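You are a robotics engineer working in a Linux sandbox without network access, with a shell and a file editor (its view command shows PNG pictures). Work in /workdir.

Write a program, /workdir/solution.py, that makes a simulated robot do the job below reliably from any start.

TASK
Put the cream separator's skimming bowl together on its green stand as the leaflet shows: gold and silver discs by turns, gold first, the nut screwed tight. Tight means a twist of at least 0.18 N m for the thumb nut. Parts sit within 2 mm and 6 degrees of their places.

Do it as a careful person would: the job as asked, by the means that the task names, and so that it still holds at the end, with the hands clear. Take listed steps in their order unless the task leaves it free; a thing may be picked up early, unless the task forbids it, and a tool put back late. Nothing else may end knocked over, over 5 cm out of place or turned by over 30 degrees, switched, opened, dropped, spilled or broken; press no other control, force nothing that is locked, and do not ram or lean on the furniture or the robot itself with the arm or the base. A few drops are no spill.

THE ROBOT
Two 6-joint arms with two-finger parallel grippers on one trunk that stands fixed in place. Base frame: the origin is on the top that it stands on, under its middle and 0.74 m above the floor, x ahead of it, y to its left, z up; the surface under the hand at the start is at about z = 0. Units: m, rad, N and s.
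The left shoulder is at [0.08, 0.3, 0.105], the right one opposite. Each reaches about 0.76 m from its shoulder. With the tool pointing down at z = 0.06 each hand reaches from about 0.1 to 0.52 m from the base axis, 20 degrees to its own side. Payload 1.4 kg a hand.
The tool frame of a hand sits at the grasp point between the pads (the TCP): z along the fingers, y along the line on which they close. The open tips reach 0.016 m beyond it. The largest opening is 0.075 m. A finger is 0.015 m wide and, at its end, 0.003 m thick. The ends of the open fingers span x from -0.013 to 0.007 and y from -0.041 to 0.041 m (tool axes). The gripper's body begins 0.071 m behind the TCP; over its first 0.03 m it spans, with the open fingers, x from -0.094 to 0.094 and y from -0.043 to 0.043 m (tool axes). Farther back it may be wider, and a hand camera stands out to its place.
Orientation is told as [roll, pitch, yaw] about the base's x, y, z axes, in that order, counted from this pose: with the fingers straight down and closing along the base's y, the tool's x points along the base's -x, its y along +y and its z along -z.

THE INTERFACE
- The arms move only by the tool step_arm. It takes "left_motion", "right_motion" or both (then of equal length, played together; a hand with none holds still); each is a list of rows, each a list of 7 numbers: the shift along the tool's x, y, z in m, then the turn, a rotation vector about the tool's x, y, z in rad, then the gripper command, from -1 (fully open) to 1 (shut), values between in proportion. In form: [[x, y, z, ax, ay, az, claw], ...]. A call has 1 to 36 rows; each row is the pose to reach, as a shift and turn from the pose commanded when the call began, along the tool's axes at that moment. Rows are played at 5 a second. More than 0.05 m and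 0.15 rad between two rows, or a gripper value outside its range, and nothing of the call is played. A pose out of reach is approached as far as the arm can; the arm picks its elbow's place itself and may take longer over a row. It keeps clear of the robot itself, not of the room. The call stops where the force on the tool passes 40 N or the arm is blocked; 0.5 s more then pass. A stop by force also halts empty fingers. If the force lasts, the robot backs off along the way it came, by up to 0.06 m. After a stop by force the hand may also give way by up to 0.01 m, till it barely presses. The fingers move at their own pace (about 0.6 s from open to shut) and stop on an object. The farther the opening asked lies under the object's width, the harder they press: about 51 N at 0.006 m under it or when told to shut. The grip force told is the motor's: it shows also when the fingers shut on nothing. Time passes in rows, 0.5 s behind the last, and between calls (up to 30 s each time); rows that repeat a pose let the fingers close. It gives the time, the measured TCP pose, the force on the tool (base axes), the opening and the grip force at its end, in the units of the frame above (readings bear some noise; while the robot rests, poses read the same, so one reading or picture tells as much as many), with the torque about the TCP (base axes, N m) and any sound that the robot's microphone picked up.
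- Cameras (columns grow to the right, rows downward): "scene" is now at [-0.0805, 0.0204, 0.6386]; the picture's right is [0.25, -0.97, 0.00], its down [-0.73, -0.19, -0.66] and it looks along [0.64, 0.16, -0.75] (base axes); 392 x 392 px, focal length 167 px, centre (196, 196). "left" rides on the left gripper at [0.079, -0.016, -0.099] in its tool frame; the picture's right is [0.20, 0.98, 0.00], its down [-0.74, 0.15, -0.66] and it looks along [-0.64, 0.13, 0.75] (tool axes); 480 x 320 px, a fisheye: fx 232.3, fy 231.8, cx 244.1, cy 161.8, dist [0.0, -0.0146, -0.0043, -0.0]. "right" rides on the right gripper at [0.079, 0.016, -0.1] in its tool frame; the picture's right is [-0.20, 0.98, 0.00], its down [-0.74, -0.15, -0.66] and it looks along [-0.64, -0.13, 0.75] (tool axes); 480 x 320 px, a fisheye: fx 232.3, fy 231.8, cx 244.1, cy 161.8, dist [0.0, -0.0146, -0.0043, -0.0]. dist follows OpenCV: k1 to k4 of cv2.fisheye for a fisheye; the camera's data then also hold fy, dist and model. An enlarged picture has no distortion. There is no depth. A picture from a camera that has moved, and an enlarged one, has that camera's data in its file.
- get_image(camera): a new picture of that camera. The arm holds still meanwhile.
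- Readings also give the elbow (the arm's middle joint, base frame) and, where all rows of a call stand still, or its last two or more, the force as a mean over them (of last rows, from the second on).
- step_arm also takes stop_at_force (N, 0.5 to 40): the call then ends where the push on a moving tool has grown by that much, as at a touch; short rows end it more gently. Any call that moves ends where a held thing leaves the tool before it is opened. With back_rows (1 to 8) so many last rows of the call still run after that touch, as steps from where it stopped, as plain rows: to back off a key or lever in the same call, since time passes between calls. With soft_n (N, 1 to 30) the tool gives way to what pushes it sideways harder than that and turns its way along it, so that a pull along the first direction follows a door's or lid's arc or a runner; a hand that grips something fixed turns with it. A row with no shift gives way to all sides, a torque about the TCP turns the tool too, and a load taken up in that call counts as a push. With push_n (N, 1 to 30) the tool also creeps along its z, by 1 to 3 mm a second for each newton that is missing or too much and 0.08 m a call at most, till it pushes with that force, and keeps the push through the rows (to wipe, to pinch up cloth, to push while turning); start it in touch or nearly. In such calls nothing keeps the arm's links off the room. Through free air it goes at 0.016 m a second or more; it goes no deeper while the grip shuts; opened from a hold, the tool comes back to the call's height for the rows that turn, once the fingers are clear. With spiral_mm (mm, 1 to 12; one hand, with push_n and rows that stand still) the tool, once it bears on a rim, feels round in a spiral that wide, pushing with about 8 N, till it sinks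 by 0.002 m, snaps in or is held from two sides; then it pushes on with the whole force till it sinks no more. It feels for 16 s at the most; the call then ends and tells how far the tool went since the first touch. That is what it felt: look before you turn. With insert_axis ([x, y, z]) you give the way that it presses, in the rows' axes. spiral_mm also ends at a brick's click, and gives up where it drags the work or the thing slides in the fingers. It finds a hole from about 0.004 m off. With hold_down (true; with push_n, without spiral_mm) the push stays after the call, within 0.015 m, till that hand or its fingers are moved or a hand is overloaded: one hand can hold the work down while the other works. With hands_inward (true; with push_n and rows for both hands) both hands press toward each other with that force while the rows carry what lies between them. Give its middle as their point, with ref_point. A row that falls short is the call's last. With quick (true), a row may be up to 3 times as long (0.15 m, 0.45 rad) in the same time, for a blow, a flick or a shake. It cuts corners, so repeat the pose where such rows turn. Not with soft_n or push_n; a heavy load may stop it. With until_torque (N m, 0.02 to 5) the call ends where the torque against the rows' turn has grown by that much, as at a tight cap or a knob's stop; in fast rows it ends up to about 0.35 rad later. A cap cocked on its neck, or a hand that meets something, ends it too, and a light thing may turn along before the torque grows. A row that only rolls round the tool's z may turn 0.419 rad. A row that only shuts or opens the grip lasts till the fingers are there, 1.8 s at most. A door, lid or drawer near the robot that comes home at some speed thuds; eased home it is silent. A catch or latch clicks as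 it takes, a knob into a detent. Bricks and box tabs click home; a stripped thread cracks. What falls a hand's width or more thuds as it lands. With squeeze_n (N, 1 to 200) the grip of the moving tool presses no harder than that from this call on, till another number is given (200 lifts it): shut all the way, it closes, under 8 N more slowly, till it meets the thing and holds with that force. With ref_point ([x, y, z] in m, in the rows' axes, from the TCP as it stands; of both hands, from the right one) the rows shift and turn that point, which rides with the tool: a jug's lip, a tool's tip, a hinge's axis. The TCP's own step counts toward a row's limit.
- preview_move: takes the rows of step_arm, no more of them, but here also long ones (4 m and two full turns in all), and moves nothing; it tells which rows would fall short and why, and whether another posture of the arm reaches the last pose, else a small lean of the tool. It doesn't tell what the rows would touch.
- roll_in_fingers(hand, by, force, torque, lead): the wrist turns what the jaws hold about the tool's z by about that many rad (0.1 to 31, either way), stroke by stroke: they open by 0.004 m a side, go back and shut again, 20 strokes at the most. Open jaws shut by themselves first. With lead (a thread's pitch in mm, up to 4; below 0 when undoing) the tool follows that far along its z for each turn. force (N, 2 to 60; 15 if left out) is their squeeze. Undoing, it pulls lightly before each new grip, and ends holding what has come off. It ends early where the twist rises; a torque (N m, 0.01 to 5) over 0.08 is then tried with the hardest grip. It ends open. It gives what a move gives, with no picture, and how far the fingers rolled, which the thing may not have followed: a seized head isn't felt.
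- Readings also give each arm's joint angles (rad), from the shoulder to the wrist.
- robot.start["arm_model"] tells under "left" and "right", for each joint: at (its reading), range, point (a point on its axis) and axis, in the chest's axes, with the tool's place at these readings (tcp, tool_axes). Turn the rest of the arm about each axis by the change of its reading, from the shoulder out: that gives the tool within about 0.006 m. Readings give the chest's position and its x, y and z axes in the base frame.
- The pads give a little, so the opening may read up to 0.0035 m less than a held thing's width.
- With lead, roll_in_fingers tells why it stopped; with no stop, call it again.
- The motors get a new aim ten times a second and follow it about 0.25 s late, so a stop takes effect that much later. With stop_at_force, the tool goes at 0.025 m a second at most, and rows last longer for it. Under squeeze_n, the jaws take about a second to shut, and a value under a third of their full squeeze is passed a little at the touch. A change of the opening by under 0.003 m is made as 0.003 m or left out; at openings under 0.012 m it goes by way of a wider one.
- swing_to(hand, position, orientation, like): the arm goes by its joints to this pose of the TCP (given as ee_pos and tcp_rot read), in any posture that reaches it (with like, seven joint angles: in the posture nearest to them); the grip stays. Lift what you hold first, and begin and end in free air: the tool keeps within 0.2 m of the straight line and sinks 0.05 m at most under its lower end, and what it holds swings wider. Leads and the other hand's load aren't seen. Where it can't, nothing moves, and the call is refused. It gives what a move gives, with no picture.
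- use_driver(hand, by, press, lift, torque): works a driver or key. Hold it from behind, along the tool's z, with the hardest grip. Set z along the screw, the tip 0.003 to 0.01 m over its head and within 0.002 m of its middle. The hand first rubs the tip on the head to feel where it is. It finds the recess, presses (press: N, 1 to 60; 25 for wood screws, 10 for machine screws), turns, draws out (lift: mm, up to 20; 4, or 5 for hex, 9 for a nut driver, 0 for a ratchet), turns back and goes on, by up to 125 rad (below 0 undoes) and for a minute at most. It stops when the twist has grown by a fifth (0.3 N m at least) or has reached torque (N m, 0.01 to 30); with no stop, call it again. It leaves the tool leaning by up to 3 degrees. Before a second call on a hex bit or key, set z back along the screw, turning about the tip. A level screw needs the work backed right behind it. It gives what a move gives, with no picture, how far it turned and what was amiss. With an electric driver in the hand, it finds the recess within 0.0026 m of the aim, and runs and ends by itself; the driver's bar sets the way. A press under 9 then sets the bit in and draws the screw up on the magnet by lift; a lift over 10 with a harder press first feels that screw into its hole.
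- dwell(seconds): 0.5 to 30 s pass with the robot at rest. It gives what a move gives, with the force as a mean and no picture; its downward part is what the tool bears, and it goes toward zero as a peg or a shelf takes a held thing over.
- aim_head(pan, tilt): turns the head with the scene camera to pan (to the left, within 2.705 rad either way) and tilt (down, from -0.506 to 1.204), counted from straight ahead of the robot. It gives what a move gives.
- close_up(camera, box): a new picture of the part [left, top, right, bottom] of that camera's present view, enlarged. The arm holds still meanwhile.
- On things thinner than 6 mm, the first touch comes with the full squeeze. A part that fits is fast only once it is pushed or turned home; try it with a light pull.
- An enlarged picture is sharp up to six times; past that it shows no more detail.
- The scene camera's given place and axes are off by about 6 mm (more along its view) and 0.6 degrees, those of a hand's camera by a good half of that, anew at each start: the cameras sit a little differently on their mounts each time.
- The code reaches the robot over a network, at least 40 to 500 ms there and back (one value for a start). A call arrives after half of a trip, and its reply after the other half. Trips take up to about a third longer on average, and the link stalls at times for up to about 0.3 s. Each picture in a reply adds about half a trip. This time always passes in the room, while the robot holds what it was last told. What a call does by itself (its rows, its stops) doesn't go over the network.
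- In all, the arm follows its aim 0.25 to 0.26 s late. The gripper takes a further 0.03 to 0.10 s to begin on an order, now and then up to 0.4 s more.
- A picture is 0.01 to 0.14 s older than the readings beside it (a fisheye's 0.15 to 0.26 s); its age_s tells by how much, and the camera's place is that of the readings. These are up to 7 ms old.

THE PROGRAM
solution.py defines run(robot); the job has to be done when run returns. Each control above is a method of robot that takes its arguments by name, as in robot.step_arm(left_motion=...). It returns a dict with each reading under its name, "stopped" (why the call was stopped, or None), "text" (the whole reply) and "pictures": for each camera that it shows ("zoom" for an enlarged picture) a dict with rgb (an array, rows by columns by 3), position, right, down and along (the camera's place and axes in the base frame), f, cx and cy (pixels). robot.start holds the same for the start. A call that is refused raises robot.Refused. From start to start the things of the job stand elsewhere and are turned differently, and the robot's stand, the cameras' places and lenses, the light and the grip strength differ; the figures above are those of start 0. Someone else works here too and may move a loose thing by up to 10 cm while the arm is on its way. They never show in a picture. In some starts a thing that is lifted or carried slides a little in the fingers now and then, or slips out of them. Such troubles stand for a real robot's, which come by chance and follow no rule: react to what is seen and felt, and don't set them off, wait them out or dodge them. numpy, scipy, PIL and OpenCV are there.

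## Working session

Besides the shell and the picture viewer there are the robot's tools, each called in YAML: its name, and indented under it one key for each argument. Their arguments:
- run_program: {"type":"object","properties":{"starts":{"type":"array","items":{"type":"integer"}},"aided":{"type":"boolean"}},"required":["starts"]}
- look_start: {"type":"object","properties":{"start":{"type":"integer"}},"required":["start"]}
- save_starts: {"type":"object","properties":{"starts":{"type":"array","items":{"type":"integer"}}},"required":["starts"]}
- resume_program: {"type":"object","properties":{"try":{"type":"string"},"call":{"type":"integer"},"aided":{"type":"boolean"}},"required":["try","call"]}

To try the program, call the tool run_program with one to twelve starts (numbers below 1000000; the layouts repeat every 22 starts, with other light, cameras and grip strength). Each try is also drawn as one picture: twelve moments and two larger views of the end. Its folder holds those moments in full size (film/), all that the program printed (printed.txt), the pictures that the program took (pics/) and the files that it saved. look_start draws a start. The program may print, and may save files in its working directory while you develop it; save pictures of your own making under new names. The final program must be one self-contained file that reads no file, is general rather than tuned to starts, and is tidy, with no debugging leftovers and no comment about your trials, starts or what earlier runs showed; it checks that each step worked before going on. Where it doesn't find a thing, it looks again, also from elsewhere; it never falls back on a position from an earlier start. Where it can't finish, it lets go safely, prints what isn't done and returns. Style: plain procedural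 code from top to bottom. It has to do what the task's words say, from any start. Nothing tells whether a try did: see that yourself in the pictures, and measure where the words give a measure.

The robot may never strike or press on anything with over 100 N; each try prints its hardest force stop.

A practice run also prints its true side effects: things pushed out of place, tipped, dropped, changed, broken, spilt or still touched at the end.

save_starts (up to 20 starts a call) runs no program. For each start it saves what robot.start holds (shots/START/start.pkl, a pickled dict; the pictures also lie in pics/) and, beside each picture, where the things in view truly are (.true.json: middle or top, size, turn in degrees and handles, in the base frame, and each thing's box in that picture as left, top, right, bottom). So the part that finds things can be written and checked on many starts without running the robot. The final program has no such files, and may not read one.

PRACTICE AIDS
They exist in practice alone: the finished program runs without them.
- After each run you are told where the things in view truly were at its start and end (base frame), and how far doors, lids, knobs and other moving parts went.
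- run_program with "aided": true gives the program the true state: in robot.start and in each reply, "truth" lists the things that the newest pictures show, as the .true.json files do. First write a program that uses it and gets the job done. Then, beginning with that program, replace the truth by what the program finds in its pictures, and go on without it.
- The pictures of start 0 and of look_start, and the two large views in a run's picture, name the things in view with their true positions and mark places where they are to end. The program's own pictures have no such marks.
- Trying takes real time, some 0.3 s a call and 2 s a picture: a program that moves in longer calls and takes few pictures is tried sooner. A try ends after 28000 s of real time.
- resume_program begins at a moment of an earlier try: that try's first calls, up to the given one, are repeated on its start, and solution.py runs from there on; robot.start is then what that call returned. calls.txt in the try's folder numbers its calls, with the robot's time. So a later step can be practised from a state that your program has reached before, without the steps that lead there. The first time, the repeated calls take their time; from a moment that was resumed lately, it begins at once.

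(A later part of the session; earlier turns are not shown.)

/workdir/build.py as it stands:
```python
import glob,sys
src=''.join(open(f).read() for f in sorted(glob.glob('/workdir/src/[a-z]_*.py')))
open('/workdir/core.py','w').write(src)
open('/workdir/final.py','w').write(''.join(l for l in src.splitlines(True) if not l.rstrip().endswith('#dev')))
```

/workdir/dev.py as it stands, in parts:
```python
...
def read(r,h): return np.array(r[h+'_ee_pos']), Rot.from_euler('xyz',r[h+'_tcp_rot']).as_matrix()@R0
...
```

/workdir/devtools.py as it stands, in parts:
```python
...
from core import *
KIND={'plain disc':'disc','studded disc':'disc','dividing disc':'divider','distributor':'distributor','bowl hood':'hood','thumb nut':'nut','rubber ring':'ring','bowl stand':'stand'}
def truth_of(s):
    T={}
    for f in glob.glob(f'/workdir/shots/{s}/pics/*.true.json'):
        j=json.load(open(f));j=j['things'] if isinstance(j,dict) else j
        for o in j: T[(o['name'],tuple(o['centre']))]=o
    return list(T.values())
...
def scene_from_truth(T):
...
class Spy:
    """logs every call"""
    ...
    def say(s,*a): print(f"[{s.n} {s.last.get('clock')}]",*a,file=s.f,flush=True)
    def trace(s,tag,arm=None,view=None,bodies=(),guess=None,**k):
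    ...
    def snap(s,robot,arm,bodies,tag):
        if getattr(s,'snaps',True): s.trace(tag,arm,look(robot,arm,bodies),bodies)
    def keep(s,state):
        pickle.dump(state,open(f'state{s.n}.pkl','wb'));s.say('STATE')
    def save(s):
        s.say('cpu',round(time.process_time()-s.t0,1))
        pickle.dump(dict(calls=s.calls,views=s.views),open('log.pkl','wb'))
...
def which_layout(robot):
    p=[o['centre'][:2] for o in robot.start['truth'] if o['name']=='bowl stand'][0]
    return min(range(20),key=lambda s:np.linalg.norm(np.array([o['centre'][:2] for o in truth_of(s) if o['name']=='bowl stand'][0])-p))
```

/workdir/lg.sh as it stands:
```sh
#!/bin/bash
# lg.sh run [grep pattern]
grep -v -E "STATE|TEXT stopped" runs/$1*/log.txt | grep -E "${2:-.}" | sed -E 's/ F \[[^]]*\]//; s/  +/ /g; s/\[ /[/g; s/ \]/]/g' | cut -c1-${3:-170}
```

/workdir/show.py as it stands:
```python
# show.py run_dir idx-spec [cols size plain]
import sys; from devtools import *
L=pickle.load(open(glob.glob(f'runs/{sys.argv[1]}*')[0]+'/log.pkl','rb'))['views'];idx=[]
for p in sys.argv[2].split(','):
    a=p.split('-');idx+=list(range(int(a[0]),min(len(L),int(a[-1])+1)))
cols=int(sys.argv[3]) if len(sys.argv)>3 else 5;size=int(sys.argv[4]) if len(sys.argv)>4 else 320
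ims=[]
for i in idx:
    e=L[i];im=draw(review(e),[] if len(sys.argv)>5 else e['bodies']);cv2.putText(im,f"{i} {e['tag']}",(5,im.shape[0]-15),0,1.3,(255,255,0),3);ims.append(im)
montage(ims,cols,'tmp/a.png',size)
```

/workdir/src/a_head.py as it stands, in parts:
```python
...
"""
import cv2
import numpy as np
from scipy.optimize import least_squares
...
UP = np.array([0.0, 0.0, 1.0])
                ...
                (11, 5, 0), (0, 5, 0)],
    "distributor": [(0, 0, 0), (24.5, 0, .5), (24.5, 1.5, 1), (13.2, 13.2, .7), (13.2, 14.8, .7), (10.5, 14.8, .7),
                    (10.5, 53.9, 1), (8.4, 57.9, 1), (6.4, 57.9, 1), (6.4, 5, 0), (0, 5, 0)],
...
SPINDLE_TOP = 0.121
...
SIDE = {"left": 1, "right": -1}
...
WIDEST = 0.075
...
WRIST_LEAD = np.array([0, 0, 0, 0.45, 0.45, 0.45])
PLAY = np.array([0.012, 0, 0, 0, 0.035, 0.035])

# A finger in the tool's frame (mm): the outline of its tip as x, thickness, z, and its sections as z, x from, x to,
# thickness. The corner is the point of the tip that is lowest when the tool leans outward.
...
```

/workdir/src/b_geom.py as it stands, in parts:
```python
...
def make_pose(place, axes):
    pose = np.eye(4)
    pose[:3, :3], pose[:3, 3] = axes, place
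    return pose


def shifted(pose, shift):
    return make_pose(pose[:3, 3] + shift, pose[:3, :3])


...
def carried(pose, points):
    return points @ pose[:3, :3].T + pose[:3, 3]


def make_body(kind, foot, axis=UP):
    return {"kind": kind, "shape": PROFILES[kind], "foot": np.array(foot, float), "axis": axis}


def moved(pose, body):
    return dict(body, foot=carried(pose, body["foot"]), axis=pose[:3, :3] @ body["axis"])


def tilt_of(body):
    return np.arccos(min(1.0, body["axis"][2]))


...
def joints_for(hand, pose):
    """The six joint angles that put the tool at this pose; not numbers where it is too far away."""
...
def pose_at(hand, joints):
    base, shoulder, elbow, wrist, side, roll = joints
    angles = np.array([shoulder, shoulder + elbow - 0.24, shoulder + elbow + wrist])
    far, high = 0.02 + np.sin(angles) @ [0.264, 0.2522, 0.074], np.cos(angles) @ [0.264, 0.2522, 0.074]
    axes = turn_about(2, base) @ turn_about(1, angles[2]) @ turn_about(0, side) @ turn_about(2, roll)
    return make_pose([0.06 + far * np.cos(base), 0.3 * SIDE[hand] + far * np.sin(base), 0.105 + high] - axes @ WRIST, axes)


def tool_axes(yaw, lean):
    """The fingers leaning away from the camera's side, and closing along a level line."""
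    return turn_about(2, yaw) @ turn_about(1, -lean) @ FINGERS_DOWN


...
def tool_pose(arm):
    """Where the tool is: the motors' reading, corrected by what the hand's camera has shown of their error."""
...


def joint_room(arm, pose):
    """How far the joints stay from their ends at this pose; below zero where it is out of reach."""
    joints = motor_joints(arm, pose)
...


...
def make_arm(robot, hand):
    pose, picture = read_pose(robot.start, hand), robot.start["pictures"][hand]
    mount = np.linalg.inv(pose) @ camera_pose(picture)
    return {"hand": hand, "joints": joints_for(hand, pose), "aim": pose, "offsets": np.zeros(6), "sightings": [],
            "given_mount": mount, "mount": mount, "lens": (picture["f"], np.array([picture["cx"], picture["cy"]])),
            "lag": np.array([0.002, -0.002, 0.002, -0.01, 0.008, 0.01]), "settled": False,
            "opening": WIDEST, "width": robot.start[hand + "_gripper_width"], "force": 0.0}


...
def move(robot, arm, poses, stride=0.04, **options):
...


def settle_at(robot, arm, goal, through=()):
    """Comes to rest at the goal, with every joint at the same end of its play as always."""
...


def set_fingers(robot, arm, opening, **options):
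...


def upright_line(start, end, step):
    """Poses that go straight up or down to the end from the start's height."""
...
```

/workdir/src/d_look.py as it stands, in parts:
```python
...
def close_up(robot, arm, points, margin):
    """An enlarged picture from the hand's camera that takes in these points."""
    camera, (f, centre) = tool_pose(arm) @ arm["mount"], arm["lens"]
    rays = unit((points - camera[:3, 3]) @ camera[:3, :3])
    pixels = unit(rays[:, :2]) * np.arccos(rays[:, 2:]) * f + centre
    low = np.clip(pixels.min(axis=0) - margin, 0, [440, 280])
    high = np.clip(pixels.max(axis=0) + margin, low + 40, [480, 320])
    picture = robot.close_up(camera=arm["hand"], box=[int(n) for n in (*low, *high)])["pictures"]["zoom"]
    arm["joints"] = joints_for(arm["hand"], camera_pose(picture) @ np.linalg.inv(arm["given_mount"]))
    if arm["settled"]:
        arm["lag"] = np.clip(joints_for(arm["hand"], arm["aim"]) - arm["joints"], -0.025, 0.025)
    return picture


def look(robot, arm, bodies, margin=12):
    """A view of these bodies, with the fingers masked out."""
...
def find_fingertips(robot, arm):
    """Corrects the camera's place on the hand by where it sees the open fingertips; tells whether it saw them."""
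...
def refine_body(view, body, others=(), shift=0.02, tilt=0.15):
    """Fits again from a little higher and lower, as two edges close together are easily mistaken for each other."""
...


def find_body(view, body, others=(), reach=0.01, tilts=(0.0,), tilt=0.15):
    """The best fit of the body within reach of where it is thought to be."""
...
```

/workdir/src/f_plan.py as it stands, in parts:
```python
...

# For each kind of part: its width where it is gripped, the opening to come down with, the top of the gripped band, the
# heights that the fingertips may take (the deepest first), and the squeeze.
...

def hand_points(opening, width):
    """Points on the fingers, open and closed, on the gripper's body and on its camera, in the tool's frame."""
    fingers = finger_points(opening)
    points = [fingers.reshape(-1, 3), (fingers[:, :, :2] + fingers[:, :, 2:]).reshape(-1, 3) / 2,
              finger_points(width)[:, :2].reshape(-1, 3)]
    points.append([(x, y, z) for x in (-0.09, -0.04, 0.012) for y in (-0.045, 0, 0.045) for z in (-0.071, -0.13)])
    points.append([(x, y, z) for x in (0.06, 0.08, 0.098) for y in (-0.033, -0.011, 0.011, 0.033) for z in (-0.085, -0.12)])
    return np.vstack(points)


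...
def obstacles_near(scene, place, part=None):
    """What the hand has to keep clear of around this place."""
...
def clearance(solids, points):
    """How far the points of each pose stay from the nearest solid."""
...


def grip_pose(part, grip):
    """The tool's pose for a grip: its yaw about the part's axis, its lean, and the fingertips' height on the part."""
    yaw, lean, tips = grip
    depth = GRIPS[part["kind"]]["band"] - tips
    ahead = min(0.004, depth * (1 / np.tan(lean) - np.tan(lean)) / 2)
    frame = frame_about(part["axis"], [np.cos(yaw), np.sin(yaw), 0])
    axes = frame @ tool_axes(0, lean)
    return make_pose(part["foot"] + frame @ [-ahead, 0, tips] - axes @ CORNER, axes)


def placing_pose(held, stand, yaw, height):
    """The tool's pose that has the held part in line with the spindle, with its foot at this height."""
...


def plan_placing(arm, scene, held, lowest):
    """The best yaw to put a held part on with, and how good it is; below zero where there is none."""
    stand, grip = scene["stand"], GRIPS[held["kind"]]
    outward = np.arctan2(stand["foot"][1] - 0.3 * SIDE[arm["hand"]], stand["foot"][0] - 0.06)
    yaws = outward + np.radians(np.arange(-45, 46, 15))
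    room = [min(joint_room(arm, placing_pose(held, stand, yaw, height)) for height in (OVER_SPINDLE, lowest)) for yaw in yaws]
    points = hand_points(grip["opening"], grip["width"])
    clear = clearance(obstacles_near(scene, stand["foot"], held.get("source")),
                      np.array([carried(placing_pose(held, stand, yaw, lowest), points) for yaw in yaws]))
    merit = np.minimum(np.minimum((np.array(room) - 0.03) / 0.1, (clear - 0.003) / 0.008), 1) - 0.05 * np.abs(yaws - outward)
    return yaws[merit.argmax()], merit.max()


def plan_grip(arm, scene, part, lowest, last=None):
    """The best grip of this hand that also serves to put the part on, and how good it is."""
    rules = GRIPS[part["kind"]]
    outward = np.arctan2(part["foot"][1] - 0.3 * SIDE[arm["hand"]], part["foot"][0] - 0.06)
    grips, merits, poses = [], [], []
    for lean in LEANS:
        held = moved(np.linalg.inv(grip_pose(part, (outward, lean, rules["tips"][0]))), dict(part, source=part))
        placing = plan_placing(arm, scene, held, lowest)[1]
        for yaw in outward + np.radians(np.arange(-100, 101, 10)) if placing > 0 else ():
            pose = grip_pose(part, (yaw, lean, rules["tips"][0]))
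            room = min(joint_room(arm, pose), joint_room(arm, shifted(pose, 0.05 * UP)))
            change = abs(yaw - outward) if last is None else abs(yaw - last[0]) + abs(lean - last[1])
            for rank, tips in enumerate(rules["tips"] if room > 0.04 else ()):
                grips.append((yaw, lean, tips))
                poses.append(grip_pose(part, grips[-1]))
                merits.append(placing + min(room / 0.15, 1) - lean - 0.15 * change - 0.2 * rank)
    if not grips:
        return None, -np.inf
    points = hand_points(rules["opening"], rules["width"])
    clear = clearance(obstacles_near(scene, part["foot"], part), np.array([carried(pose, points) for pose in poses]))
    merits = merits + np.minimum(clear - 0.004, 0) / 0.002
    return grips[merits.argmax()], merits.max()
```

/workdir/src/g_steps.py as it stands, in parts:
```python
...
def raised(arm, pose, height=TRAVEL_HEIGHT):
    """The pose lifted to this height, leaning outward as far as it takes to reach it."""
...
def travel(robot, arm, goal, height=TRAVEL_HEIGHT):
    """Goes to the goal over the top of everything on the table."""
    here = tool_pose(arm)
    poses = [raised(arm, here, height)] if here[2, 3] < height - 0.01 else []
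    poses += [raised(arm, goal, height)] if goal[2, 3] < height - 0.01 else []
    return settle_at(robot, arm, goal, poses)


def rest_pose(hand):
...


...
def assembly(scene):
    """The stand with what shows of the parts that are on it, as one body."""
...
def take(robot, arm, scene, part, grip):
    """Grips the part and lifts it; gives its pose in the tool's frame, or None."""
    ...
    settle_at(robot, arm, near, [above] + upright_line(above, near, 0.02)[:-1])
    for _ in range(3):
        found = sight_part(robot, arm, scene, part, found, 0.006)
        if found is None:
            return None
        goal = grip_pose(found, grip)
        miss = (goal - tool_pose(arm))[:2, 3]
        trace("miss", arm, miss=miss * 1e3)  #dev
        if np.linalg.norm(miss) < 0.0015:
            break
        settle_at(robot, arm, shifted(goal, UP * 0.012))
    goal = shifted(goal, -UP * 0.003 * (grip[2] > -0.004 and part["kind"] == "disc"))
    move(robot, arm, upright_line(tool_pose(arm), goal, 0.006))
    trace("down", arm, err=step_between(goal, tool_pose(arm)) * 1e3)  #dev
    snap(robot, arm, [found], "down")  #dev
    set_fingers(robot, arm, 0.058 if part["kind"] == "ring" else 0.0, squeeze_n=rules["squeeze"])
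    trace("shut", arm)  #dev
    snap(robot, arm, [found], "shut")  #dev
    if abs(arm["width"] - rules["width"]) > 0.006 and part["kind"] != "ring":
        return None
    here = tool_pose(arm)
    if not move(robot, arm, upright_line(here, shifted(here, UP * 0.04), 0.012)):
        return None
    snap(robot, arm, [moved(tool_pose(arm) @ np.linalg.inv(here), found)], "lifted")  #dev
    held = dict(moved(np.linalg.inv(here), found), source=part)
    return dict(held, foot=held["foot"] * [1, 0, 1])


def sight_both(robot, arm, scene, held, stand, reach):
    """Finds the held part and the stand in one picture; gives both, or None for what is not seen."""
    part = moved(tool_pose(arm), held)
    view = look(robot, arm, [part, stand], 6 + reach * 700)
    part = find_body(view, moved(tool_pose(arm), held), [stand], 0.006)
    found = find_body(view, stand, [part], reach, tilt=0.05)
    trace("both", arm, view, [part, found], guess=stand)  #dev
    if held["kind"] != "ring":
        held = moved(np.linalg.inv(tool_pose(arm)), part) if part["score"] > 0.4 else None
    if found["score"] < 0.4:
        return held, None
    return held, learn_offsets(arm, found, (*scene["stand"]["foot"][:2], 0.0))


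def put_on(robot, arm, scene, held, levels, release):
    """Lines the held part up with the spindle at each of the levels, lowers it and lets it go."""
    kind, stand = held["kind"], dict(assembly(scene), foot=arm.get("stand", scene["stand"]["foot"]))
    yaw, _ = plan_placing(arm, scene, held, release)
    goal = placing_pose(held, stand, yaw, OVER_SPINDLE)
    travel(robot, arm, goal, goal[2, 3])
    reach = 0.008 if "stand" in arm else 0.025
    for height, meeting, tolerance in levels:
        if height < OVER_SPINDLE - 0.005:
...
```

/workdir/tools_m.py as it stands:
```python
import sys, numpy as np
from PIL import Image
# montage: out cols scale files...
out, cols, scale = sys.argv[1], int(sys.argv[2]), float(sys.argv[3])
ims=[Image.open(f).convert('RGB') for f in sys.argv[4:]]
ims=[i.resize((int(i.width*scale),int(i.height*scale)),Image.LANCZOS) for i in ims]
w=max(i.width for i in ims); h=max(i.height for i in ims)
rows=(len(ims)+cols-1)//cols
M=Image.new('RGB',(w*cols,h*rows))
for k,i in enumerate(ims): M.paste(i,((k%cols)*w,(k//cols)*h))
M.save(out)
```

View /workdir/tmp/a.png

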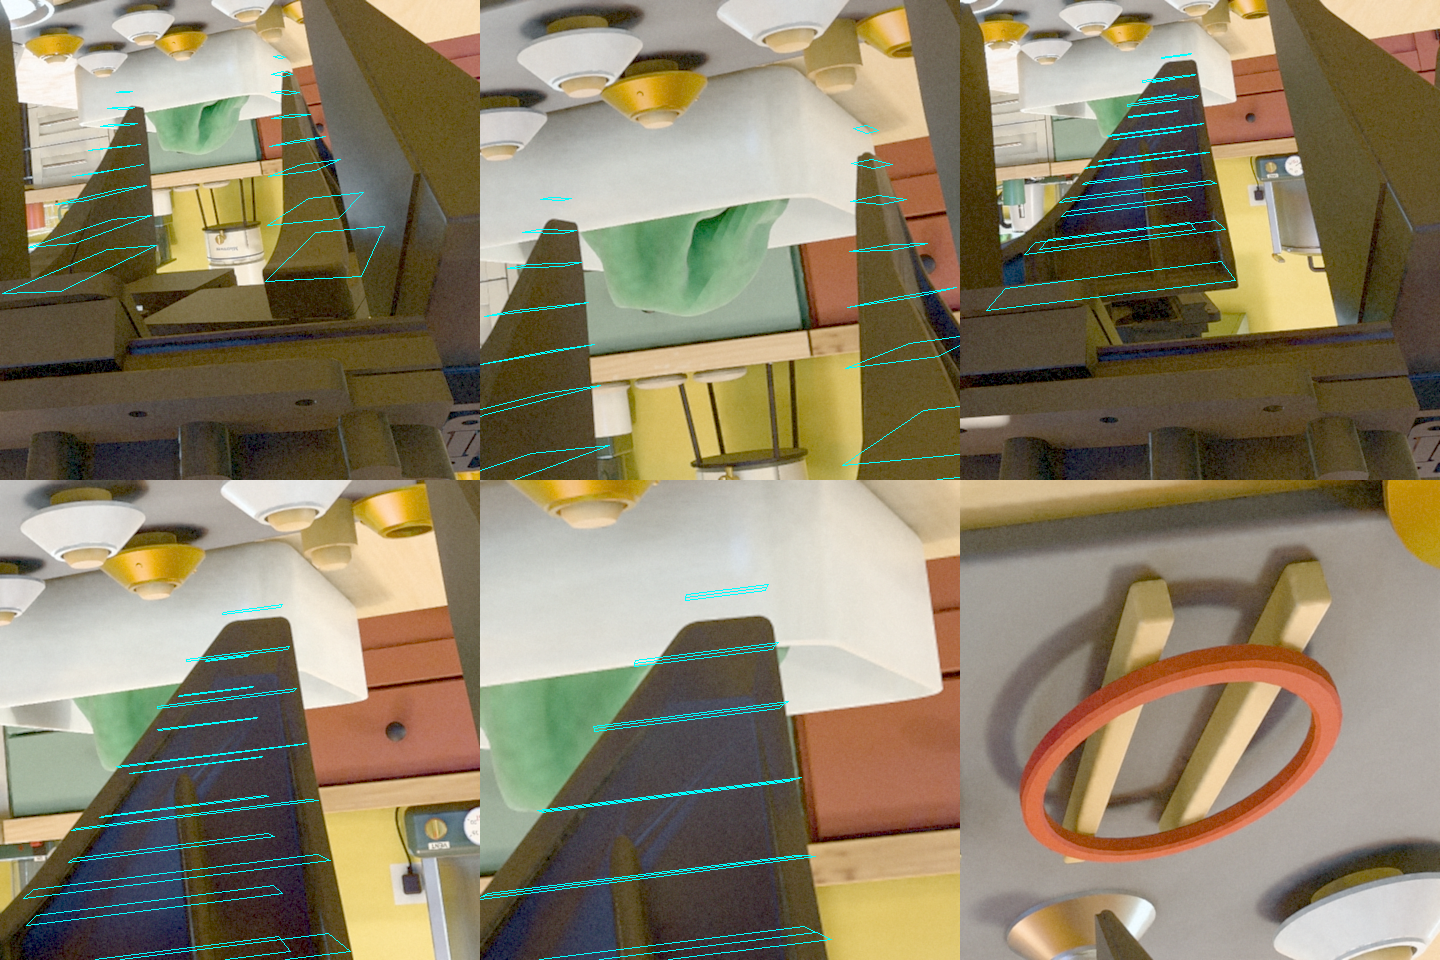

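```bash
cd /workdir && python - <<'EOF'
import re
def sub(f,a,b):
    s=open(f).read(); assert s.count(a)==1,(f,a,s.count(a)); open(f,'w').write(s.replace(a,b))
sub('src/a_head.py','''PLAY = np.array([0.012, 0, 0, 0, 0.035, 0.035])
''','''PLAY = np.array([0.012, 0, 0, 0, 0.035, 0.035])
USUAL_LAG = np.array([0.001, 0, 0, -0.009, 0.007, 0.007])
''')
sub('src/b_geom.py','''"lag": np.array([0.002, -0.002, 0.002, -0.01, 0.008, 0.01]), "settled": False,''','''"lag": USUAL_LAG, "settled": False,''')
sub('src/d_look.py','''        arm["lag"] = np.clip(joints_for(arm["hand"], arm["aim"]) - arm["joints"], -0.025, 0.025)
''','''        lag = np.clip(joints_for(arm["hand"], arm["aim"]) - arm["joints"], -0.025, 0.025)
        arm["lag"], arm["settled"] = 0.4 * arm["lag"] + 0.6 * lag, False
''')
s=open('src/f_plan.py').read()
a=s.index('# For each kind of part');b=s.index('def hand_points')
s=s[:a]+'''# How each kind of part is gripped: its width there, the opening to come down with, the top of the gripped band, the
# heights that the fingertips may take (the best first), how far its middle lies aside of the fingers, the tool's leans
# in degrees, and the squeeze. The ring is pinched by its wall, leaning far so that the inner finger passes the spindle.
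LEANS = (10, 15, 20, 25, 30, 35, 40, 45, 50)
GRIPS = {
    "ring": {"width": 0.0047, "opening": 0.02, "band": 0.005, "tips": (0.0005,), "aside": (-0.02965, 0.02965),
             "leans": (40, 45), "squeeze": 15},
    "distributor": {"width": 0.021, "opening": 0.042, "band": 0.05, "tips": (0.018, 0.03), "aside": (0,),
                    "leans": LEANS, "squeeze": 25},
    "disc": {"width": 0.054, "opening": 0.065, "band": 0.0015, "tips": (-0.005, -0.003, -0.0015, 0.0), "aside": (0,),
             "leans": LEANS, "squeeze": 20},
    "divider": {"width": 0.027, "opening": 0.045, "band": 0.028, "tips": (0.016,), "aside": (0,),
                "leans": LEANS, "squeeze": 20},
    "hood": {"width": 0.063, "opening": 0.075, "band": 0.036, "tips": (0.014, 0.022), "aside": (0,),
             "leans": LEANS, "squeeze": 30},
    "nut": {"width": 0.0294, "opening": 0.045, "band": 0.012, "tips": (0.003,), "aside": (0,),
            "leans": LEANS, "squeeze": 20},
}
OVER_SPINDLE = SPINDLE_TOP + 0.009


'''+s[b:]
open('src/f_plan.py','w').write(s)
sub('src/f_plan.py','''its lean, and the fingertips' height on the part."""
    yaw, lean, tips = grip''','''its lean, the fingertips' height and side."""
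    yaw, lean, tips, aside = grip''')
sub('src/f_plan.py','frame @ [-ahead, 0, tips]','frame @ [-ahead, -aside, tips]')
s=open('src/f_plan.py').read()
a=s.index('def plan_placing')
s=s[:a]+'''def outward_yaw(arm, place):
    return np.arctan2(place[1] - 0.3 * SIDE[arm["hand"]], place[0] - 0.06)


def plan_placing(arm, scene, held, lowest):
    """The best yaw to put a held part on with, and how good it is; below zero where there is none."""
    stand, grip = scene["stand"], GRIPS[held["kind"]]
    outward = outward_yaw(arm, stand["foot"])
    yaws = outward + np.radians(np.arange(-45, 46, 15))
    room = np.array([min(joint_room(arm, placing_pose(held, stand, yaw, height)) for height in (OVER_SPINDLE + 0.007, lowest))
                     for yaw in yaws])
    points = hand_points(grip["opening"], grip["width"])
    clear = clearance(obstacles_near(scene, stand["foot"], held.get("source")),
                      np.array([carried(placing_pose(held, stand, yaw, lowest), points) for yaw in yaws]))
    merit = np.minimum(np.minimum((room - 0.03) / 0.1, (clear - 0.003) / 0.008), 1)
    merit += np.clip(room, 0, 0.5) - 0.05 * np.abs(yaws - outward)
    return yaws[merit.argmax()], merit.max()


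def plan_grip(arm, scene, part, lowest, last=None):
    """The best grip of this hand that also serves to put the part on, and how good it is."""
    rules, outward = GRIPS[part["kind"]], outward_yaw(arm, part["foot"])
    grips, merits, poses = [], [], []
    for lean, aside in itertools.product(np.radians(rules["leans"]), rules["aside"]):
        held = moved(np.linalg.inv(grip_pose(part, (outward, lean, rules["tips"][0], aside))), dict(part, source=part))
        placing = plan_placing(arm, scene, held, lowest)[1]
        for yaw in outward + np.radians(np.arange(-100, 101, 10)) if placing > 0 else ():
            pose = grip_pose(part, (yaw, lean, rules["tips"][0], aside))
            room = min(joint_room(arm, pose), joint_room(arm, shifted(pose, 0.05 * UP)))
            change = abs(yaw - outward) if last is None else abs(yaw - last[0]) + abs(lean - last[1]) + 20 * abs(aside - last[3])
            for rank, tips in enumerate(rules["tips"] if room > 0.04 else ()):
                grips.append((yaw, lean, tips, aside))
                poses.append(grip_pose(part, grips[-1]))
                merits.append(placing + min(room / 0.15, 1) - lean * (1 if aside == 0 else -1) - 0.15 * change - 0.2 * rank)
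    if not grips:
        return None, -np.inf
    points = hand_points(rules["opening"], rules["width"])
    clear = clearance(obstacles_near(scene, part["foot"], part), np.array([carried(pose, points) for pose in poses]))
    merits = merits + np.minimum(clear - 0.004, 0) / 0.002
    return grips[merits.argmax()], merits.max()
'''
open('src/f_plan.py','w').write(s)
sub('src/a_head.py','import cv2\n','import itertools\n\nimport cv2\n')

s=open('src/g_steps.py').read()
s=s.replace('''    here = tool_pose(arm)
    poses = [raised(arm, here, height)] if''','''    here, arm["lag"] = tool_pose(arm), USUAL_LAG
    poses = [raised(arm, here, height)] if''')
s=s.replace('''    set_fingers(robot, arm, 0.058 if part["kind"] == "ring" else 0.0, squeeze_n''','''    set_fingers(robot, arm, 0.0, squeeze_n''')
s=s.replace('''> 0.006 and part["kind"] != "ring":''','''> 0.004:''')
s=s.replace('''return dict(held, foot=held["foot"] * [1, 0, 1])''','''return dict(held, foot=held["foot"] * [1, 0, 1] + [0, grip[3], 0])''')
s=s.replace('''    if held["kind"] != "ring":
        held = moved''','''    held = moved''')
s=s.replace('''        if np.linalg.norm(miss) < 0.0015:''','''        if np.linalg.norm(miss) < 0.002:''')
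a=s.index('def put_on')
s=s[:a]+'''def lower(robot, arm, goal, stride=0.007):
    """Goes straight down to the goal; where the part bears on an edge, feels round for the way in."""
    move(robot, arm, upright_line(tool_pose(arm), goal, stride))
    trace("lowered", arm, err=(tool_pose(arm) - goal)[:3, 3] * 1e3)  #dev
    for radius in (0.003, 0.006):
        if tool_pose(arm)[2, 3] > goal[2, 3] + 0.005:
            move(robot, arm, circle_round(goal, radius))
            trace("wiggled", arm, err=(tool_pose(arm) - goal)[:3, 3] * 1e3)  #dev
    return tool_pose(arm)[2, 3] < goal[2, 3] + 0.005


def circle_round(pose, radius):
    return [shifted(pose, radius * np.array([np.cos(a), np.sin(a), 0])) for a in np.linspace(0, 2 * np.pi, 9)] + [pose]


def line_up(robot, arm, scene, held, yaw, height, tolerance):
    """Brings the held part in line with the spindle at this height; gives its pose in the tool, or None."""
    hole = FITS[held["kind"]]["hole"]
    for _ in range(6):
        stand = dict(assembly(scene), foot=arm["stand"]["foot"])
        held, stand = sight_both(robot, arm, scene, held, stand, 0.008 if "score" in arm["stand"] else 0.025)
        if held is None or stand is None:
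            return None
        part, meeting = moved(tool_pose(arm), held), min(height + hole, SPINDLE_TOP)
        arm["stand"] = dict(stand, foot=stand["foot"] + (stand["axis"] - UP) * meeting, axis=UP)
        miss = part["foot"] + (part["axis"] - UP) * hole - arm["stand"]["foot"]
        trace("line up", arm, miss=miss * 1e3, tilt=np.degrees(part["axis"][:2]), foot=held["foot"] * 1e3)  #dev
        if np.linalg.norm(miss[:2]) < tolerance and tilt_of(part) < 0.035:
            break
        settle_at(robot, arm, placing_pose(held, arm["stand"], yaw, height))
    return held


# How each kind of part goes on: the heights at which it is lined up, each with the miss allowed there, the height of
# its hole, the height by which that is threaded, and how far over its seat it is let go.
FITS = {
    "ring": {"stops": ((OVER_SPINDLE, 0.006), (0.053, 0.001)), "hole": 0.0, "threaded": None, "drop": 0.006},
    "distributor": {"stops": ((OVER_SPINDLE, 0.0015),), "hole": 0.013, "threaded": 0.098, "drop": 0.005},
    "disc": {"stops": ((OVER_SPINDLE, 0.005), (0.094, 0.0018)), "hole": 0.014, "threaded": None, "drop": 0.009},
    "divider": {"stops": ((OVER_SPINDLE, 0.005), (0.096, 0.0015)), "hole": 0.014, "threaded": None, "drop": 0.003},
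    "hood": {"stops": ((OVER_SPINDLE, 0.004), (0.085, 0.0012)), "hole": 0.06, "threaded": None, "drop": 0.0},
    "nut": {"stops": ((OVER_SPINDLE - 0.002, 0.0012),), "hole": 0.0, "threaded": None, "drop": 0.0},
}


def bring(robot, arm, scene, held, yaw):
    """Carries the held part to the spindle and lines it up; gives its pose in the tool, or None."""
    arm.setdefault("stand", scene["stand"])
    for number, (height, tolerance) in enumerate(FITS[held["kind"]]["stops"]):
        goal = placing_pose(held, arm["stand"], yaw, height)
        if number == 0:
            travel(robot, arm, goal, goal[2, 3])
        else:
            settle_at(robot, arm, goal, upright_line(tool_pose(arm), goal, 0.012)[:-1])
        held = line_up(robot, arm, scene, held, yaw, height, tolerance)
        if held is None:
            return None
    return held


def put_on(robot, arm, scene, held, seat):
    """Lowers the held part onto its seat and lets it go."""
    kind, rules = held["kind"], FITS[held["kind"]]
    yaw, _ = plan_placing(arm, scene, held, seat + rules["drop"])
    held = bring(robot, arm, scene, held, yaw)
    if held is None:
        return False
    if rules["threaded"]:
        lower(robot, arm, placing_pose(held, arm["stand"], yaw, rules["threaded"]), 0.005)
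    lower(robot, arm, placing_pose(held, arm["stand"], yaw, seat + rules["drop"]))
    snap(robot, arm, [moved(tool_pose(arm), held), assembly(scene) | {"foot": arm["stand"]["foot"]}], "lowered")  #dev
    set_fingers(robot, arm, min(WIDEST, GRIPS[kind]["width"] + 0.01))
    here = tool_pose(arm)
    move(robot, arm, upright_line(here, shifted(here, UP * 0.04), 0.015))
    return True


def seat_error(robot, arm, scene, kind, seat):
    """Looks at the part on the stand; gives how far it is from its seat, and its tilt."""
    stand = dict(assembly(scene), foot=arm["stand"]["foot"])
    part = make_body(kind, stand["foot"] + UP * seat)
    view = look(robot, arm, [stand, part], 12)
    both = find_body(view, dict(assembly(dict(scene, placed=scene["placed"] + [(kind, seat)])), foot=stand["foot"]), (), 0.008, tilt=0.05)
    stand = refine_body(view, dict(stand, foot=both["foot"], axis=both["axis"]), [dict(part, foot=both["foot"] + both["axis"] * seat)], 0.002, 0.02)
    part = refine_body(view, dict(part, foot=both["foot"] + both["axis"] * seat, axis=both["axis"]), [stand])
    error = part["foot"] - stand["foot"] - stand["axis"] * seat
    trace("seated", arm, view, [part, stand], both=both["score"] * 100, error=error * 1e3, tilt=np.degrees(part["axis"] - stand["axis"])[:2])  #dev
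    return error
'''
open('src/g_steps.py','w').write(s)
EOF
python build.py; cat > solution.py <<'EOF'
import sys; sys.path.insert(0,'/workdir')
from devtools import *
import traceback
def tr(robot,arm,tag):
    t={o['name']:o for o in robot.truth};n=t.get('thumb nut',{});s=t.get('bowl stand',{});h=arm['hand']
    robot.say(tag,'nut',n.get('foot_top_z'),n.get('yaw'),n.get('tilt'),'stand',s.get('centre'),s.get('yaw'),'w%.1f'%(arm['width']*1e3),'T',robot.last[h+'_wrist_torque'],'lag',np.round((arm['aim']-pose_at(h,arm['joints']))[:3,3]*1e3,1),'yaw%.0f'%np.degrees(np.arctan2(-tool_pose(arm)[0,1],tool_pose(arm)[1,1])))
def screw(robot,arm,S,held):
    yaw,_=plan_placing(arm,S,held,.108)
    held=bring(robot,arm,S,held,yaw);up=arm['stand']
    move(robot,arm,upright_line(tool_pose(arm),placing_pose(held,up,yaw,.112),.005))
    ys=[y for y in yaw+np.radians(np.arange(-80,81,5)) if min(joint_room(arm,placing_pose(held,up,y,h)) for h in(.12,.106))>.12]
    robot.say('range',np.degrees([ys[0],yaw,ys[-1]]))
    def arc(a,b,h): return [placing_pose(held,up,y,h) for y in np.linspace(a,b,int(abs(a-b)/.13)+2)[1:]]
    h=.118;start=yaw
    for k in range(45):
        ok=move(robot,arm,arc(start,ys[0],h-(.005 if k==0 else .001)),.048,until_torque=.15)
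        if k%4==0 or not ok:
            stand=dict(assembly(S),foot=up['foot']);nut=make_body('nut',up['foot']+UP*h)
            view=look(robot,arm,[stand,nut]);nut=find_body(view,nut,[stand],.008);stand=find_body(view,stand,[nut],.008,tilt=.05)
            rel=nut['foot']-stand['foot'];h=rel@stand['axis'];robot.trace('nut',arm,view,[nut,stand],h=h*1e3,off=(rel-stand['axis']*h)*1e3)
        tr(robot,arm,f'stroke {k}')
        if not ok: break
        set_fingers(robot,arm,.042)
        move(robot,arm,arc(ys[0],ys[-1],h),.048)
        set_fingers(robot,arm,0.,squeeze_n=12);start=ys[-1]
    robot.keep((S,arm,held,ys,h))
def body(robot):
    s=which_layout(robot);S=scene_from_truth(truth_of(s));S['placed']=[]
    arms={h:make_arm(robot,h) for h in SIDE}
    for h,a in arms.items():
        move(robot,a,[make_pose([.25,.25*SIDE[h],.17],tool_axes(0,.1))]*2)
        robot.say(h,find_fingertips(robot,a),np.round((a['mount']-a['given_mount'])[:3,3]*1e3,1))
        move(robot,a,[rest_pose(h)])
    P=lambda k:[p for p in S['parts'] if p['kind']==k]
    todo=P('ring')
    last=None;z=.044
    for p in todo:
        k=p['kind'];seat={'ring':.036,'distributor':.041,'disc':z,'divider':z,'hood':.041,'nut':.108}[k]
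        r=[(plan_grip(a,S,p,seat+FITS[k]['drop']),a) for a in arms.values()];(g,m),a=max(r,key=lambda x:x[0][1])
        if last is not None and last is not a: travel(robot,last,rest_pose(last['hand']))
        last=a;robot.say('PART',k,p['colour'],np.round(p['foot'],3),round(np.degrees(tilt_of(p))),a['hand'],np.round(np.degrees(g[:2])),g[2:],round(m,2));robot.keep((S,arms))
        held=take(robot,a,S,p,g)
        if held is not None and k=='nut': screw(robot,a,S,held)
        elif held is not None and put_on(robot,a,S,held,seat):
            seat_error(robot,a,S,k,seat)
            S['parts']=[q for q in S['parts'] if q is not p];S['placed'].append((k,seat));z+=.00365*(k=='disc')
            robot.say('truth',[(o['name'],o['centre'],o['tilt'],o.get('foot_top_z')) for o in robot.truth if o['name'] in(p['name'],'bowl stand') and np.linalg.norm(np.array(o['centre'][:2])-S['stand']['foot'][:2])<.03][-3:],np.round(np.degrees(a['offsets']),1))
        else:
            robot.say('FAILED');set_fingers(robot,a,.075)
    robot.keep((S,arms))
def run(robot):
    spy=Spy(robot)
    try: body(spy)
    except Exception: spy.say(traceback.format_exc())
    spy.save()
EOF
python - <<'EOF'
from devtools import *
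class R: pass
for s in range(20):
    r=R();r.start=pickle.load(open(f'shots/{s}/start.pkl','rb'));S=scene_from_truth(truth_of(s));arms={h:make_arm(r,h) for h in SIDE}
    o=[]
    for k in('ring','nut'):
      p=[p for p in S['parts'] if p['kind']==k][0]
      for a in arms.values():
        g,m=plan_grip(a,S,p,.042 if k=='ring' else .108);o+=[k[0],a['hand'][0],g and np.round(np.degrees(g[:2])),g and round(g[3],2),round(m,2)]
    print(s,*o)
EOF
```

```text
0 r l [-61.  45.] -0.03 3.29 r r [39. 45.] -0.03 3.29 n l [-64.  25.] 0 2.06 n r [23. 45.] 0 1.71
1 r l [-73.  45.] -0.03 3.29 r r [29. 45.] -0.03 3.29 n l [-67.  40.] 0 1.8 n r [ 7. 30.] 0 1.98
2 r l [-66.  45.] -0.03 3.29 r r [21. 45.] -0.03 3.29 n l [-86.  45.] 0 0.42 n r [ 6. 30.] 0 1.98
3 r l [-66.  45.] 0.03 3.29 r r [21. 45.] -0.03 3.29 n l None None -inf n r [ 2. 30.] 0 1.91
4 r l [-66.  45.] -0.03 3.29 r r [21. 45.] -0.03 3.29 n l [-64.  50.] 0 -2.78 n r [ 1. 25.] 0 2.01
5 r l [-76.  45.] -0.03 3.26 r r [21. 45.] -0.03 3.29 n l [-64.  50.] 0 -2.78 n r [ 1. 30.] 0 1.98
6 r l [-58.  45.] 0.03 3.26 r r [20. 45.] -0.03 3.29 n l [-67.  45.] 0 1.19 n r [ 1. 30.] 0 1.98
7 r l [-67.  45.] 0.03 3.29 r r [31. 45.] -0.03 3.29 n l [-61.  40.] 0 1.8 n r [-19.  35.] 0 1.81
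8 r l [-66.  45.] 0.03 3.29 r r [23. 45.] -0.03 3.29 n l [-64.  50.] 0 -2.78 n r [ 3. 30.] 0 1.98
9 r l [-66.  45.] -0.03 3.29 r r [21. 45.] -0.03 3.29 n l [-64.  50.] 0 -2.78 n r [ 1. 30.] 0 1.98
10 r l [-79.  45.] -0.03 3.26 r r [25. 45.] -0.03 3.29 n l [-66.  45.] 0 1.71 n r [ 3. 30.] 0 1.96
11 r l [-66.  45.] -0.03 3.29 r r [21. 45.] -0.03 3.29 n l [-67.  50.] 0 -2.78 n r [ 0. 30.] 0 1.98
12 r l [-66.  45.] -0.03 3.29 r r [21. 45.] -0.03 3.29 n l [-65.  45.] 0 1.59 n r [ 3. 25.] 0 1.99
13 r l [-66.  45.] 0.03 3.29 r r [21. 45.] -0.03 3.29 n l [-62.  50.] 0 -2.78 n r [ 3. 30.] 0 1.98
14 r l [-70.  45.] -0.03 3.29 r r [26. 45.] -0.03 3.29 n l [-68.  45.] 0 1.71 n r [ 1. 30.] 0 1.98
15 r l [-67.  45.] -0.03 3.29 r r [26. 45.] -0.03 3.29 n l [-61.  50.] 0 -2.78 n r [ 5. 30.] 0 1.98
16 r l [-64.  45.] -0.03 3.29 r r [31. 45.] -0.03 3.29 n l [-66.  35.] 0 1.89 n r [13. 30.] 0 1.91
17 r l [-64.  45.] -0.03 3.29 r r [31. 45.] -0.03 3.29 n l [-62.  40.] 0 1.8 n r [11. 35.] 0 1.89
18 r l [-66.  45.] -0.03 3.29 r r [21. 45.] -0.03 3.29 n l [-61.  50.] 0 -2.78 n r [ 5. 30.] 0 1.98
19 r l [-67.  45.] -0.03 3.29 r r [23. 45.] -0.03 3.29 n l [-52.  45.] 0 1.69 n r [-41.  30.] 0 1.85
```

run_program:
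  starts: [2,7]
  aided: true

```text
start 2: the program ran to its end; ended at 38 s after 27 calls; force stops 0; side effects: none; picture: runs/012_start2/film.png
truly, at the start (base frame, m): bowl stand middle [0.403, 0.051, 0.061], turned 101.0 degrees; rubber ring middle [0.287, -0.214, 0.02], turned -90.0 degrees; distributor middle [0.382, -0.214, 0.037], turned -90.0 degrees; studded disc middle [0.249, 0.324, 0.016], turned 110.0 degrees; plain disc middle [0.376, 0.217, 0.026], turned -50.0 degrees; studded disc middle [0.466, 0.217, 0.026], turned -10.0 degrees; plain disc middle [0.286, 0.216, 0.026], turned 30.0 degrees; studded disc middle [0.224, -0.17, 0.013], turned -117.0 degrees; plain disc middle [0.465, 0.307, 0.026], turned 110.0 degrees; studded disc middle [0.375, 0.307, 0.026], turned 150.0 degrees; plain disc middle [0.377, -0.124, 0.026], turned -170.0 degrees; dividing disc middle [0.474, -0.077, 0.022], turned -159.0 degrees; bowl hood middle [0.48, -0.293, 0.042], turned 33.0 degrees; thumb nut middle [0.312, -0.273, 0.015], turned 91.0 degrees; disc board middle [0.375, 0.262, 0.019], turned -90.0 degrees; hood board middle [0.377, -0.21, 0.019], turned -90.0 degrees
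truly, at the end (base frame, m): bowl stand middle [0.403, 0.051, 0.061], turned 101.0 degrees; rubber ring middle [0.403, 0.051, 0.039], turned -59.0 degrees; distributor middle [0.382, -0.214, 0.037], turned -90.0 degrees; studded disc middle [0.249, 0.324, 0.016], turned 110.0 degrees; plain disc middle [0.376, 0.217, 0.026], turned -50.0 degrees; studded disc middle [0.466, 0.217, 0.026], turned -10.0 degrees; plain disc middle [0.286, 0.216, 0.026], turned 30.0 degrees; studded disc middle [0.224, -0.17, 0.013], turned -117.0 degrees; plain disc middle [0.465, 0.307, 0.026], turned 110.0 degrees; studded disc middle [0.375, 0.307, 0.026], turned 150.0 degrees; plain disc middle [0.377, -0.124, 0.026], turned -170.0 degrees; dividing disc middle [0.474, -0.077, 0.022], turned -159.0 degrees; bowl hood middle [0.48, -0.293, 0.042], turned 33.0 degrees; thumb nut middle [0.312, -0.273, 0.015], turned 91.0 degrees; bowl leaflet middle [0.618, 0.04, 0.133], turned -90.0 degrees; disc board middle [0.375, 0.262, 0.019], turned -90.0 degrees

start 7: the program ran to its end; ended at 37 s after 27 calls; force stops 0; side effects: none; picture: runs/012_start7/film.png
truly, at the start (base frame, m): bowl stand middle [0.422, 0.079, 0.061], turned -103.0 degrees; rubber ring middle [0.265, -0.175, 0.02], turned -89.0 degrees; distributor middle [0.462, -0.174, 0.037], turned -109.0 degrees; studded disc middle [0.225, 0.363, 0.014], turned -128.0 degrees; plain disc middle [0.368, 0.258, 0.026], turned -46.0 degrees; studded disc middle [0.458, 0.264, 0.026], turned -6.0 degrees; plain disc middle [0.284, 0.188, 0.012], turned 26.0 degrees; studded disc middle [0.22, -0.029, 0.012], turned -147.0 degrees; plain disc middle [0.452, 0.354, 0.026], turned 114.0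 degrees; studded disc middle [0.362, 0.348, 0.026], turned 154.0 degrees; plain disc middle [0.319, -0.122, 0.016], turned -43.0 degrees; dividing disc middle [0.444, -0.083, 0.033], turned -89.0 degrees; bowl hood middle [0.241, -0.271, 0.042], turned 15.0 degrees; thumb nut middle [0.356, -0.243, 0.015], turned 132.0 degrees; disc board middle [0.365, 0.303, 0.019], turned -86.0 degrees; hood board middle [0.355, -0.17, 0.019], turned -89.0 degrees
truly, at the end (base frame, m): bowl stand middle [0.423, 0.079, 0.061], turned -102.0 degrees; rubber ring middle [0.423, 0.079, 0.039], turned -57.0 degrees; distributor middle [0.462, -0.174, 0.037], turned -109.0 degrees; studded disc middle [0.225, 0.363, 0.014], turned -128.0 degrees; plain disc middle [0.368, 0.258, 0.026], turned -46.0 degrees; studded disc middle [0.458, 0.264, 0.026], turned -6.0 degrees; plain disc middle [0.284, 0.188, 0.012], turned 26.0 degrees; studded disc middle [0.22, -0.029, 0.012], turned -147.0 degrees; plain disc middle [0.452, 0.354, 0.026], turned 114.0 degrees; studded disc middle [0.362, 0.348, 0.026], turned 154.0 degrees; plain disc middle [0.319, -0.122, 0.016], turned -43.0 degrees; dividing disc middle [0.444, -0.083, 0.033], turned -89.0 degrees; bowl hood middle [0.241, -0.271, 0.042], turned 15.0 degrees; thumb nut middle [0.356, -0.243, 0.015], turned 132.0 degrees; bowl leaflet middle [0.626, 0.125, 0.133], turned -91.0 degrees; hood board middle [0.355, -0.17, 0.019], turned -89.0 degrees
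```

```bash
cd /workdir && ./lg.sh 012_start2; ./lg.sh 012_start7; python show.py 012_start2 0-20 6 320; cp tmp/a.png tmp/b.png; python show.py 012_start7 0-20 6 320; python tools_m.py tmp/c.png 1 1 tmp/b.png tmp/a.png
```

```text
[2 2.0] left True [3.5 -1.2 -0.1]
[5 6.7] right True [-0.4 -0.8 -2.2]
[6 9.4] PART ring None [0.287 -0.214 0.017] 0 left [-66. 45.] (0.0005, -0.02965) 3.29
[8 17.0] v0 sight L ring 0.80 d [-2.1 -6.5 7.9] ax [1.5 2.4]
[10 19.6] v1 sight L ring 0.75 d [0.4 0.6 0.4] ax [1.5 1.1]
[10 19.6] miss L w20.5 g0 lag [0.1 -2.3 0.1] miss [-0.3 0.5]
[11 21.3] down L w20.5 g0 lag [0.8 -1.5 -1.6] err [-1.6 -0.6 -1. 1.9 -3. 3.2]
[12 21.3] v2 down L ring 0.75
[13 23.1] shut L w3.2 g22 lag [0.3 -1.1 -1.7]
[14 23.1] v3 shut L ring 0.75
[16 25.0] v4 lifted L ring 0.75
[18 28.8] v5 both L ring 0.61 stand 0.78 d [-0.7 4.7 -3.3] ax [0.4 -0.4]
[18 28.8] line up L w3.2 g21 lag [1.1 -1.3 2.2] miss [0.3 -3.7 132.9] tilt [0.5 0.9] foot [6.3 -29.4 16.5]
[20 32.0] v6 both L ring 0.63 stand 0.73 d [-1.4 -0.6 -1.8] ax [0.3 -0.4]
[20 32.0] line up L w3.2 g22 lag [1.6 -1. 1.2] miss [0.5 1.2 55.6] tilt [-0.1 0.] foot [6.6 -29.1 16.]
[22 33.9] v7 both L ring 0.64 stand 0.74 d [0.2 0.6 0.8] ax [0.1 -0.1]
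[22 33.9] line up L w3.2 g22 lag [1.4 -1.3 -0.3] miss [-0.3 -0.2 54.] tilt [-0.1 0.] foot [6.7 -29.1 16.]
[23 35.7] lowered L w3.2 g22 lag [0.2 -0.3 -1.7] err [1.2 -0.9 2.1]
[24 35.7] v8 lowered L ring 0.64 stand 0.00
[27 38.1] v9 seated L ring 0.69 stand 0.78 both 72.1 error [0.8 -0.5 -0.5] tilt [0.3 -0.2]
[27 38.1] truth [('bowl stand', [0.403, 0.051, 0.061], 0, [0.0, 0.121]), ('rubber ring', [0.403, 0.051, 0.039], 0, [0.036, 0.041])] [-0.3 1.6 -1.7 1.1 -1.3 1.6]
[27 38.1] cpu 1.3
[2 2.0] left True [-1.6 3.5 3.6]
[5 6.5] right True [-1.2 -1. 2.8]
[6 9.0] PART ring None [0.265 -0.175 0.017] 0 left [-67. 45.] (0.0005, 0.02965) 3.29
[8 16.4] v0 sight L ring 0.82 d [2.6 -3.8 5.3] ax [0.3 0.6]
[10 18.8] v1 sight L ring 0.76 d [0.6 0.4 0.3] ax [0.2 -0.2]
[10 18.8] miss L w20.2 g0 lag [0.7 -2.5 -0.9] miss [1.5 -0.4]
[11 20.3] down L w20.2 g0 lag [0.7 -1.2 -1.5] err [-1.1 -0.7 -0.1 -0.6 -1. -1.1]
[12 20.3] v2 down L ring 0.76
[13 22.5] shut L w2.9 g18 lag [0.1 -0.6 -2.1]
[14 22.5] v3 shut L ring 0.76
[16 24.2] v4 lifted L ring 0.76
[18 27.7] v5 both L ring 0.64 stand 0.74 d [2. 2.6 -4.4] ax [0.5 -0.8]
[18 27.7] line up L w2.9 g18 lag [2.2 -2.5 1.4] miss [-3.2 -0.6 134.3] tilt [0. 0.1] foot [6.4 29.3 17.3]
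[20 30.7] v6 both L ring 0.63 stand 0.76 d [-1.1 -0.4 -1.] ax [0.2 -0.7]
[20 30.7] line up L w2.9 g18 lag [1.6 -2.1 0.6] miss [-0.2 1.3 55.] tilt [-0.2 0.3] foot [7.1 28.9 16.2]
[22 32.4] v7 both L ring 0.63 stand 0.76 d [-0.6 0.3 -0.6] ax [0.2 -0.4]
[22 32.4] line up L w2.9 g17 lag [2.1 -1.9 1.1] miss [0.1 -0.2 53.5] tilt [-0.1 0.1] foot [7. 28.9 16.3]
[23 33.9] lowered L w2.9 g18 lag [0.8 -1.7 -0.2] err [1.1 -0.2 1.1]
[24 33.9] v8 lowered L ring 0.63 stand 0.00
[27 36.8] v9 seated L ring 0.70 stand 0.79 both 70.2 error [1.1 0.4 -0.5] tilt [0.3 -0.3]
[27 36.8] truth [('bowl stand', [0.423, 0.079, 0.061], 0, [0.0, 0.121]), ('rubber ring', [0.423, 0.079, 0.039], 0, [0.036, 0.041])] [-0.2 2.1 -2.1 0. -0.4 -0.2]
[27 36.8] cpu 1.3
```

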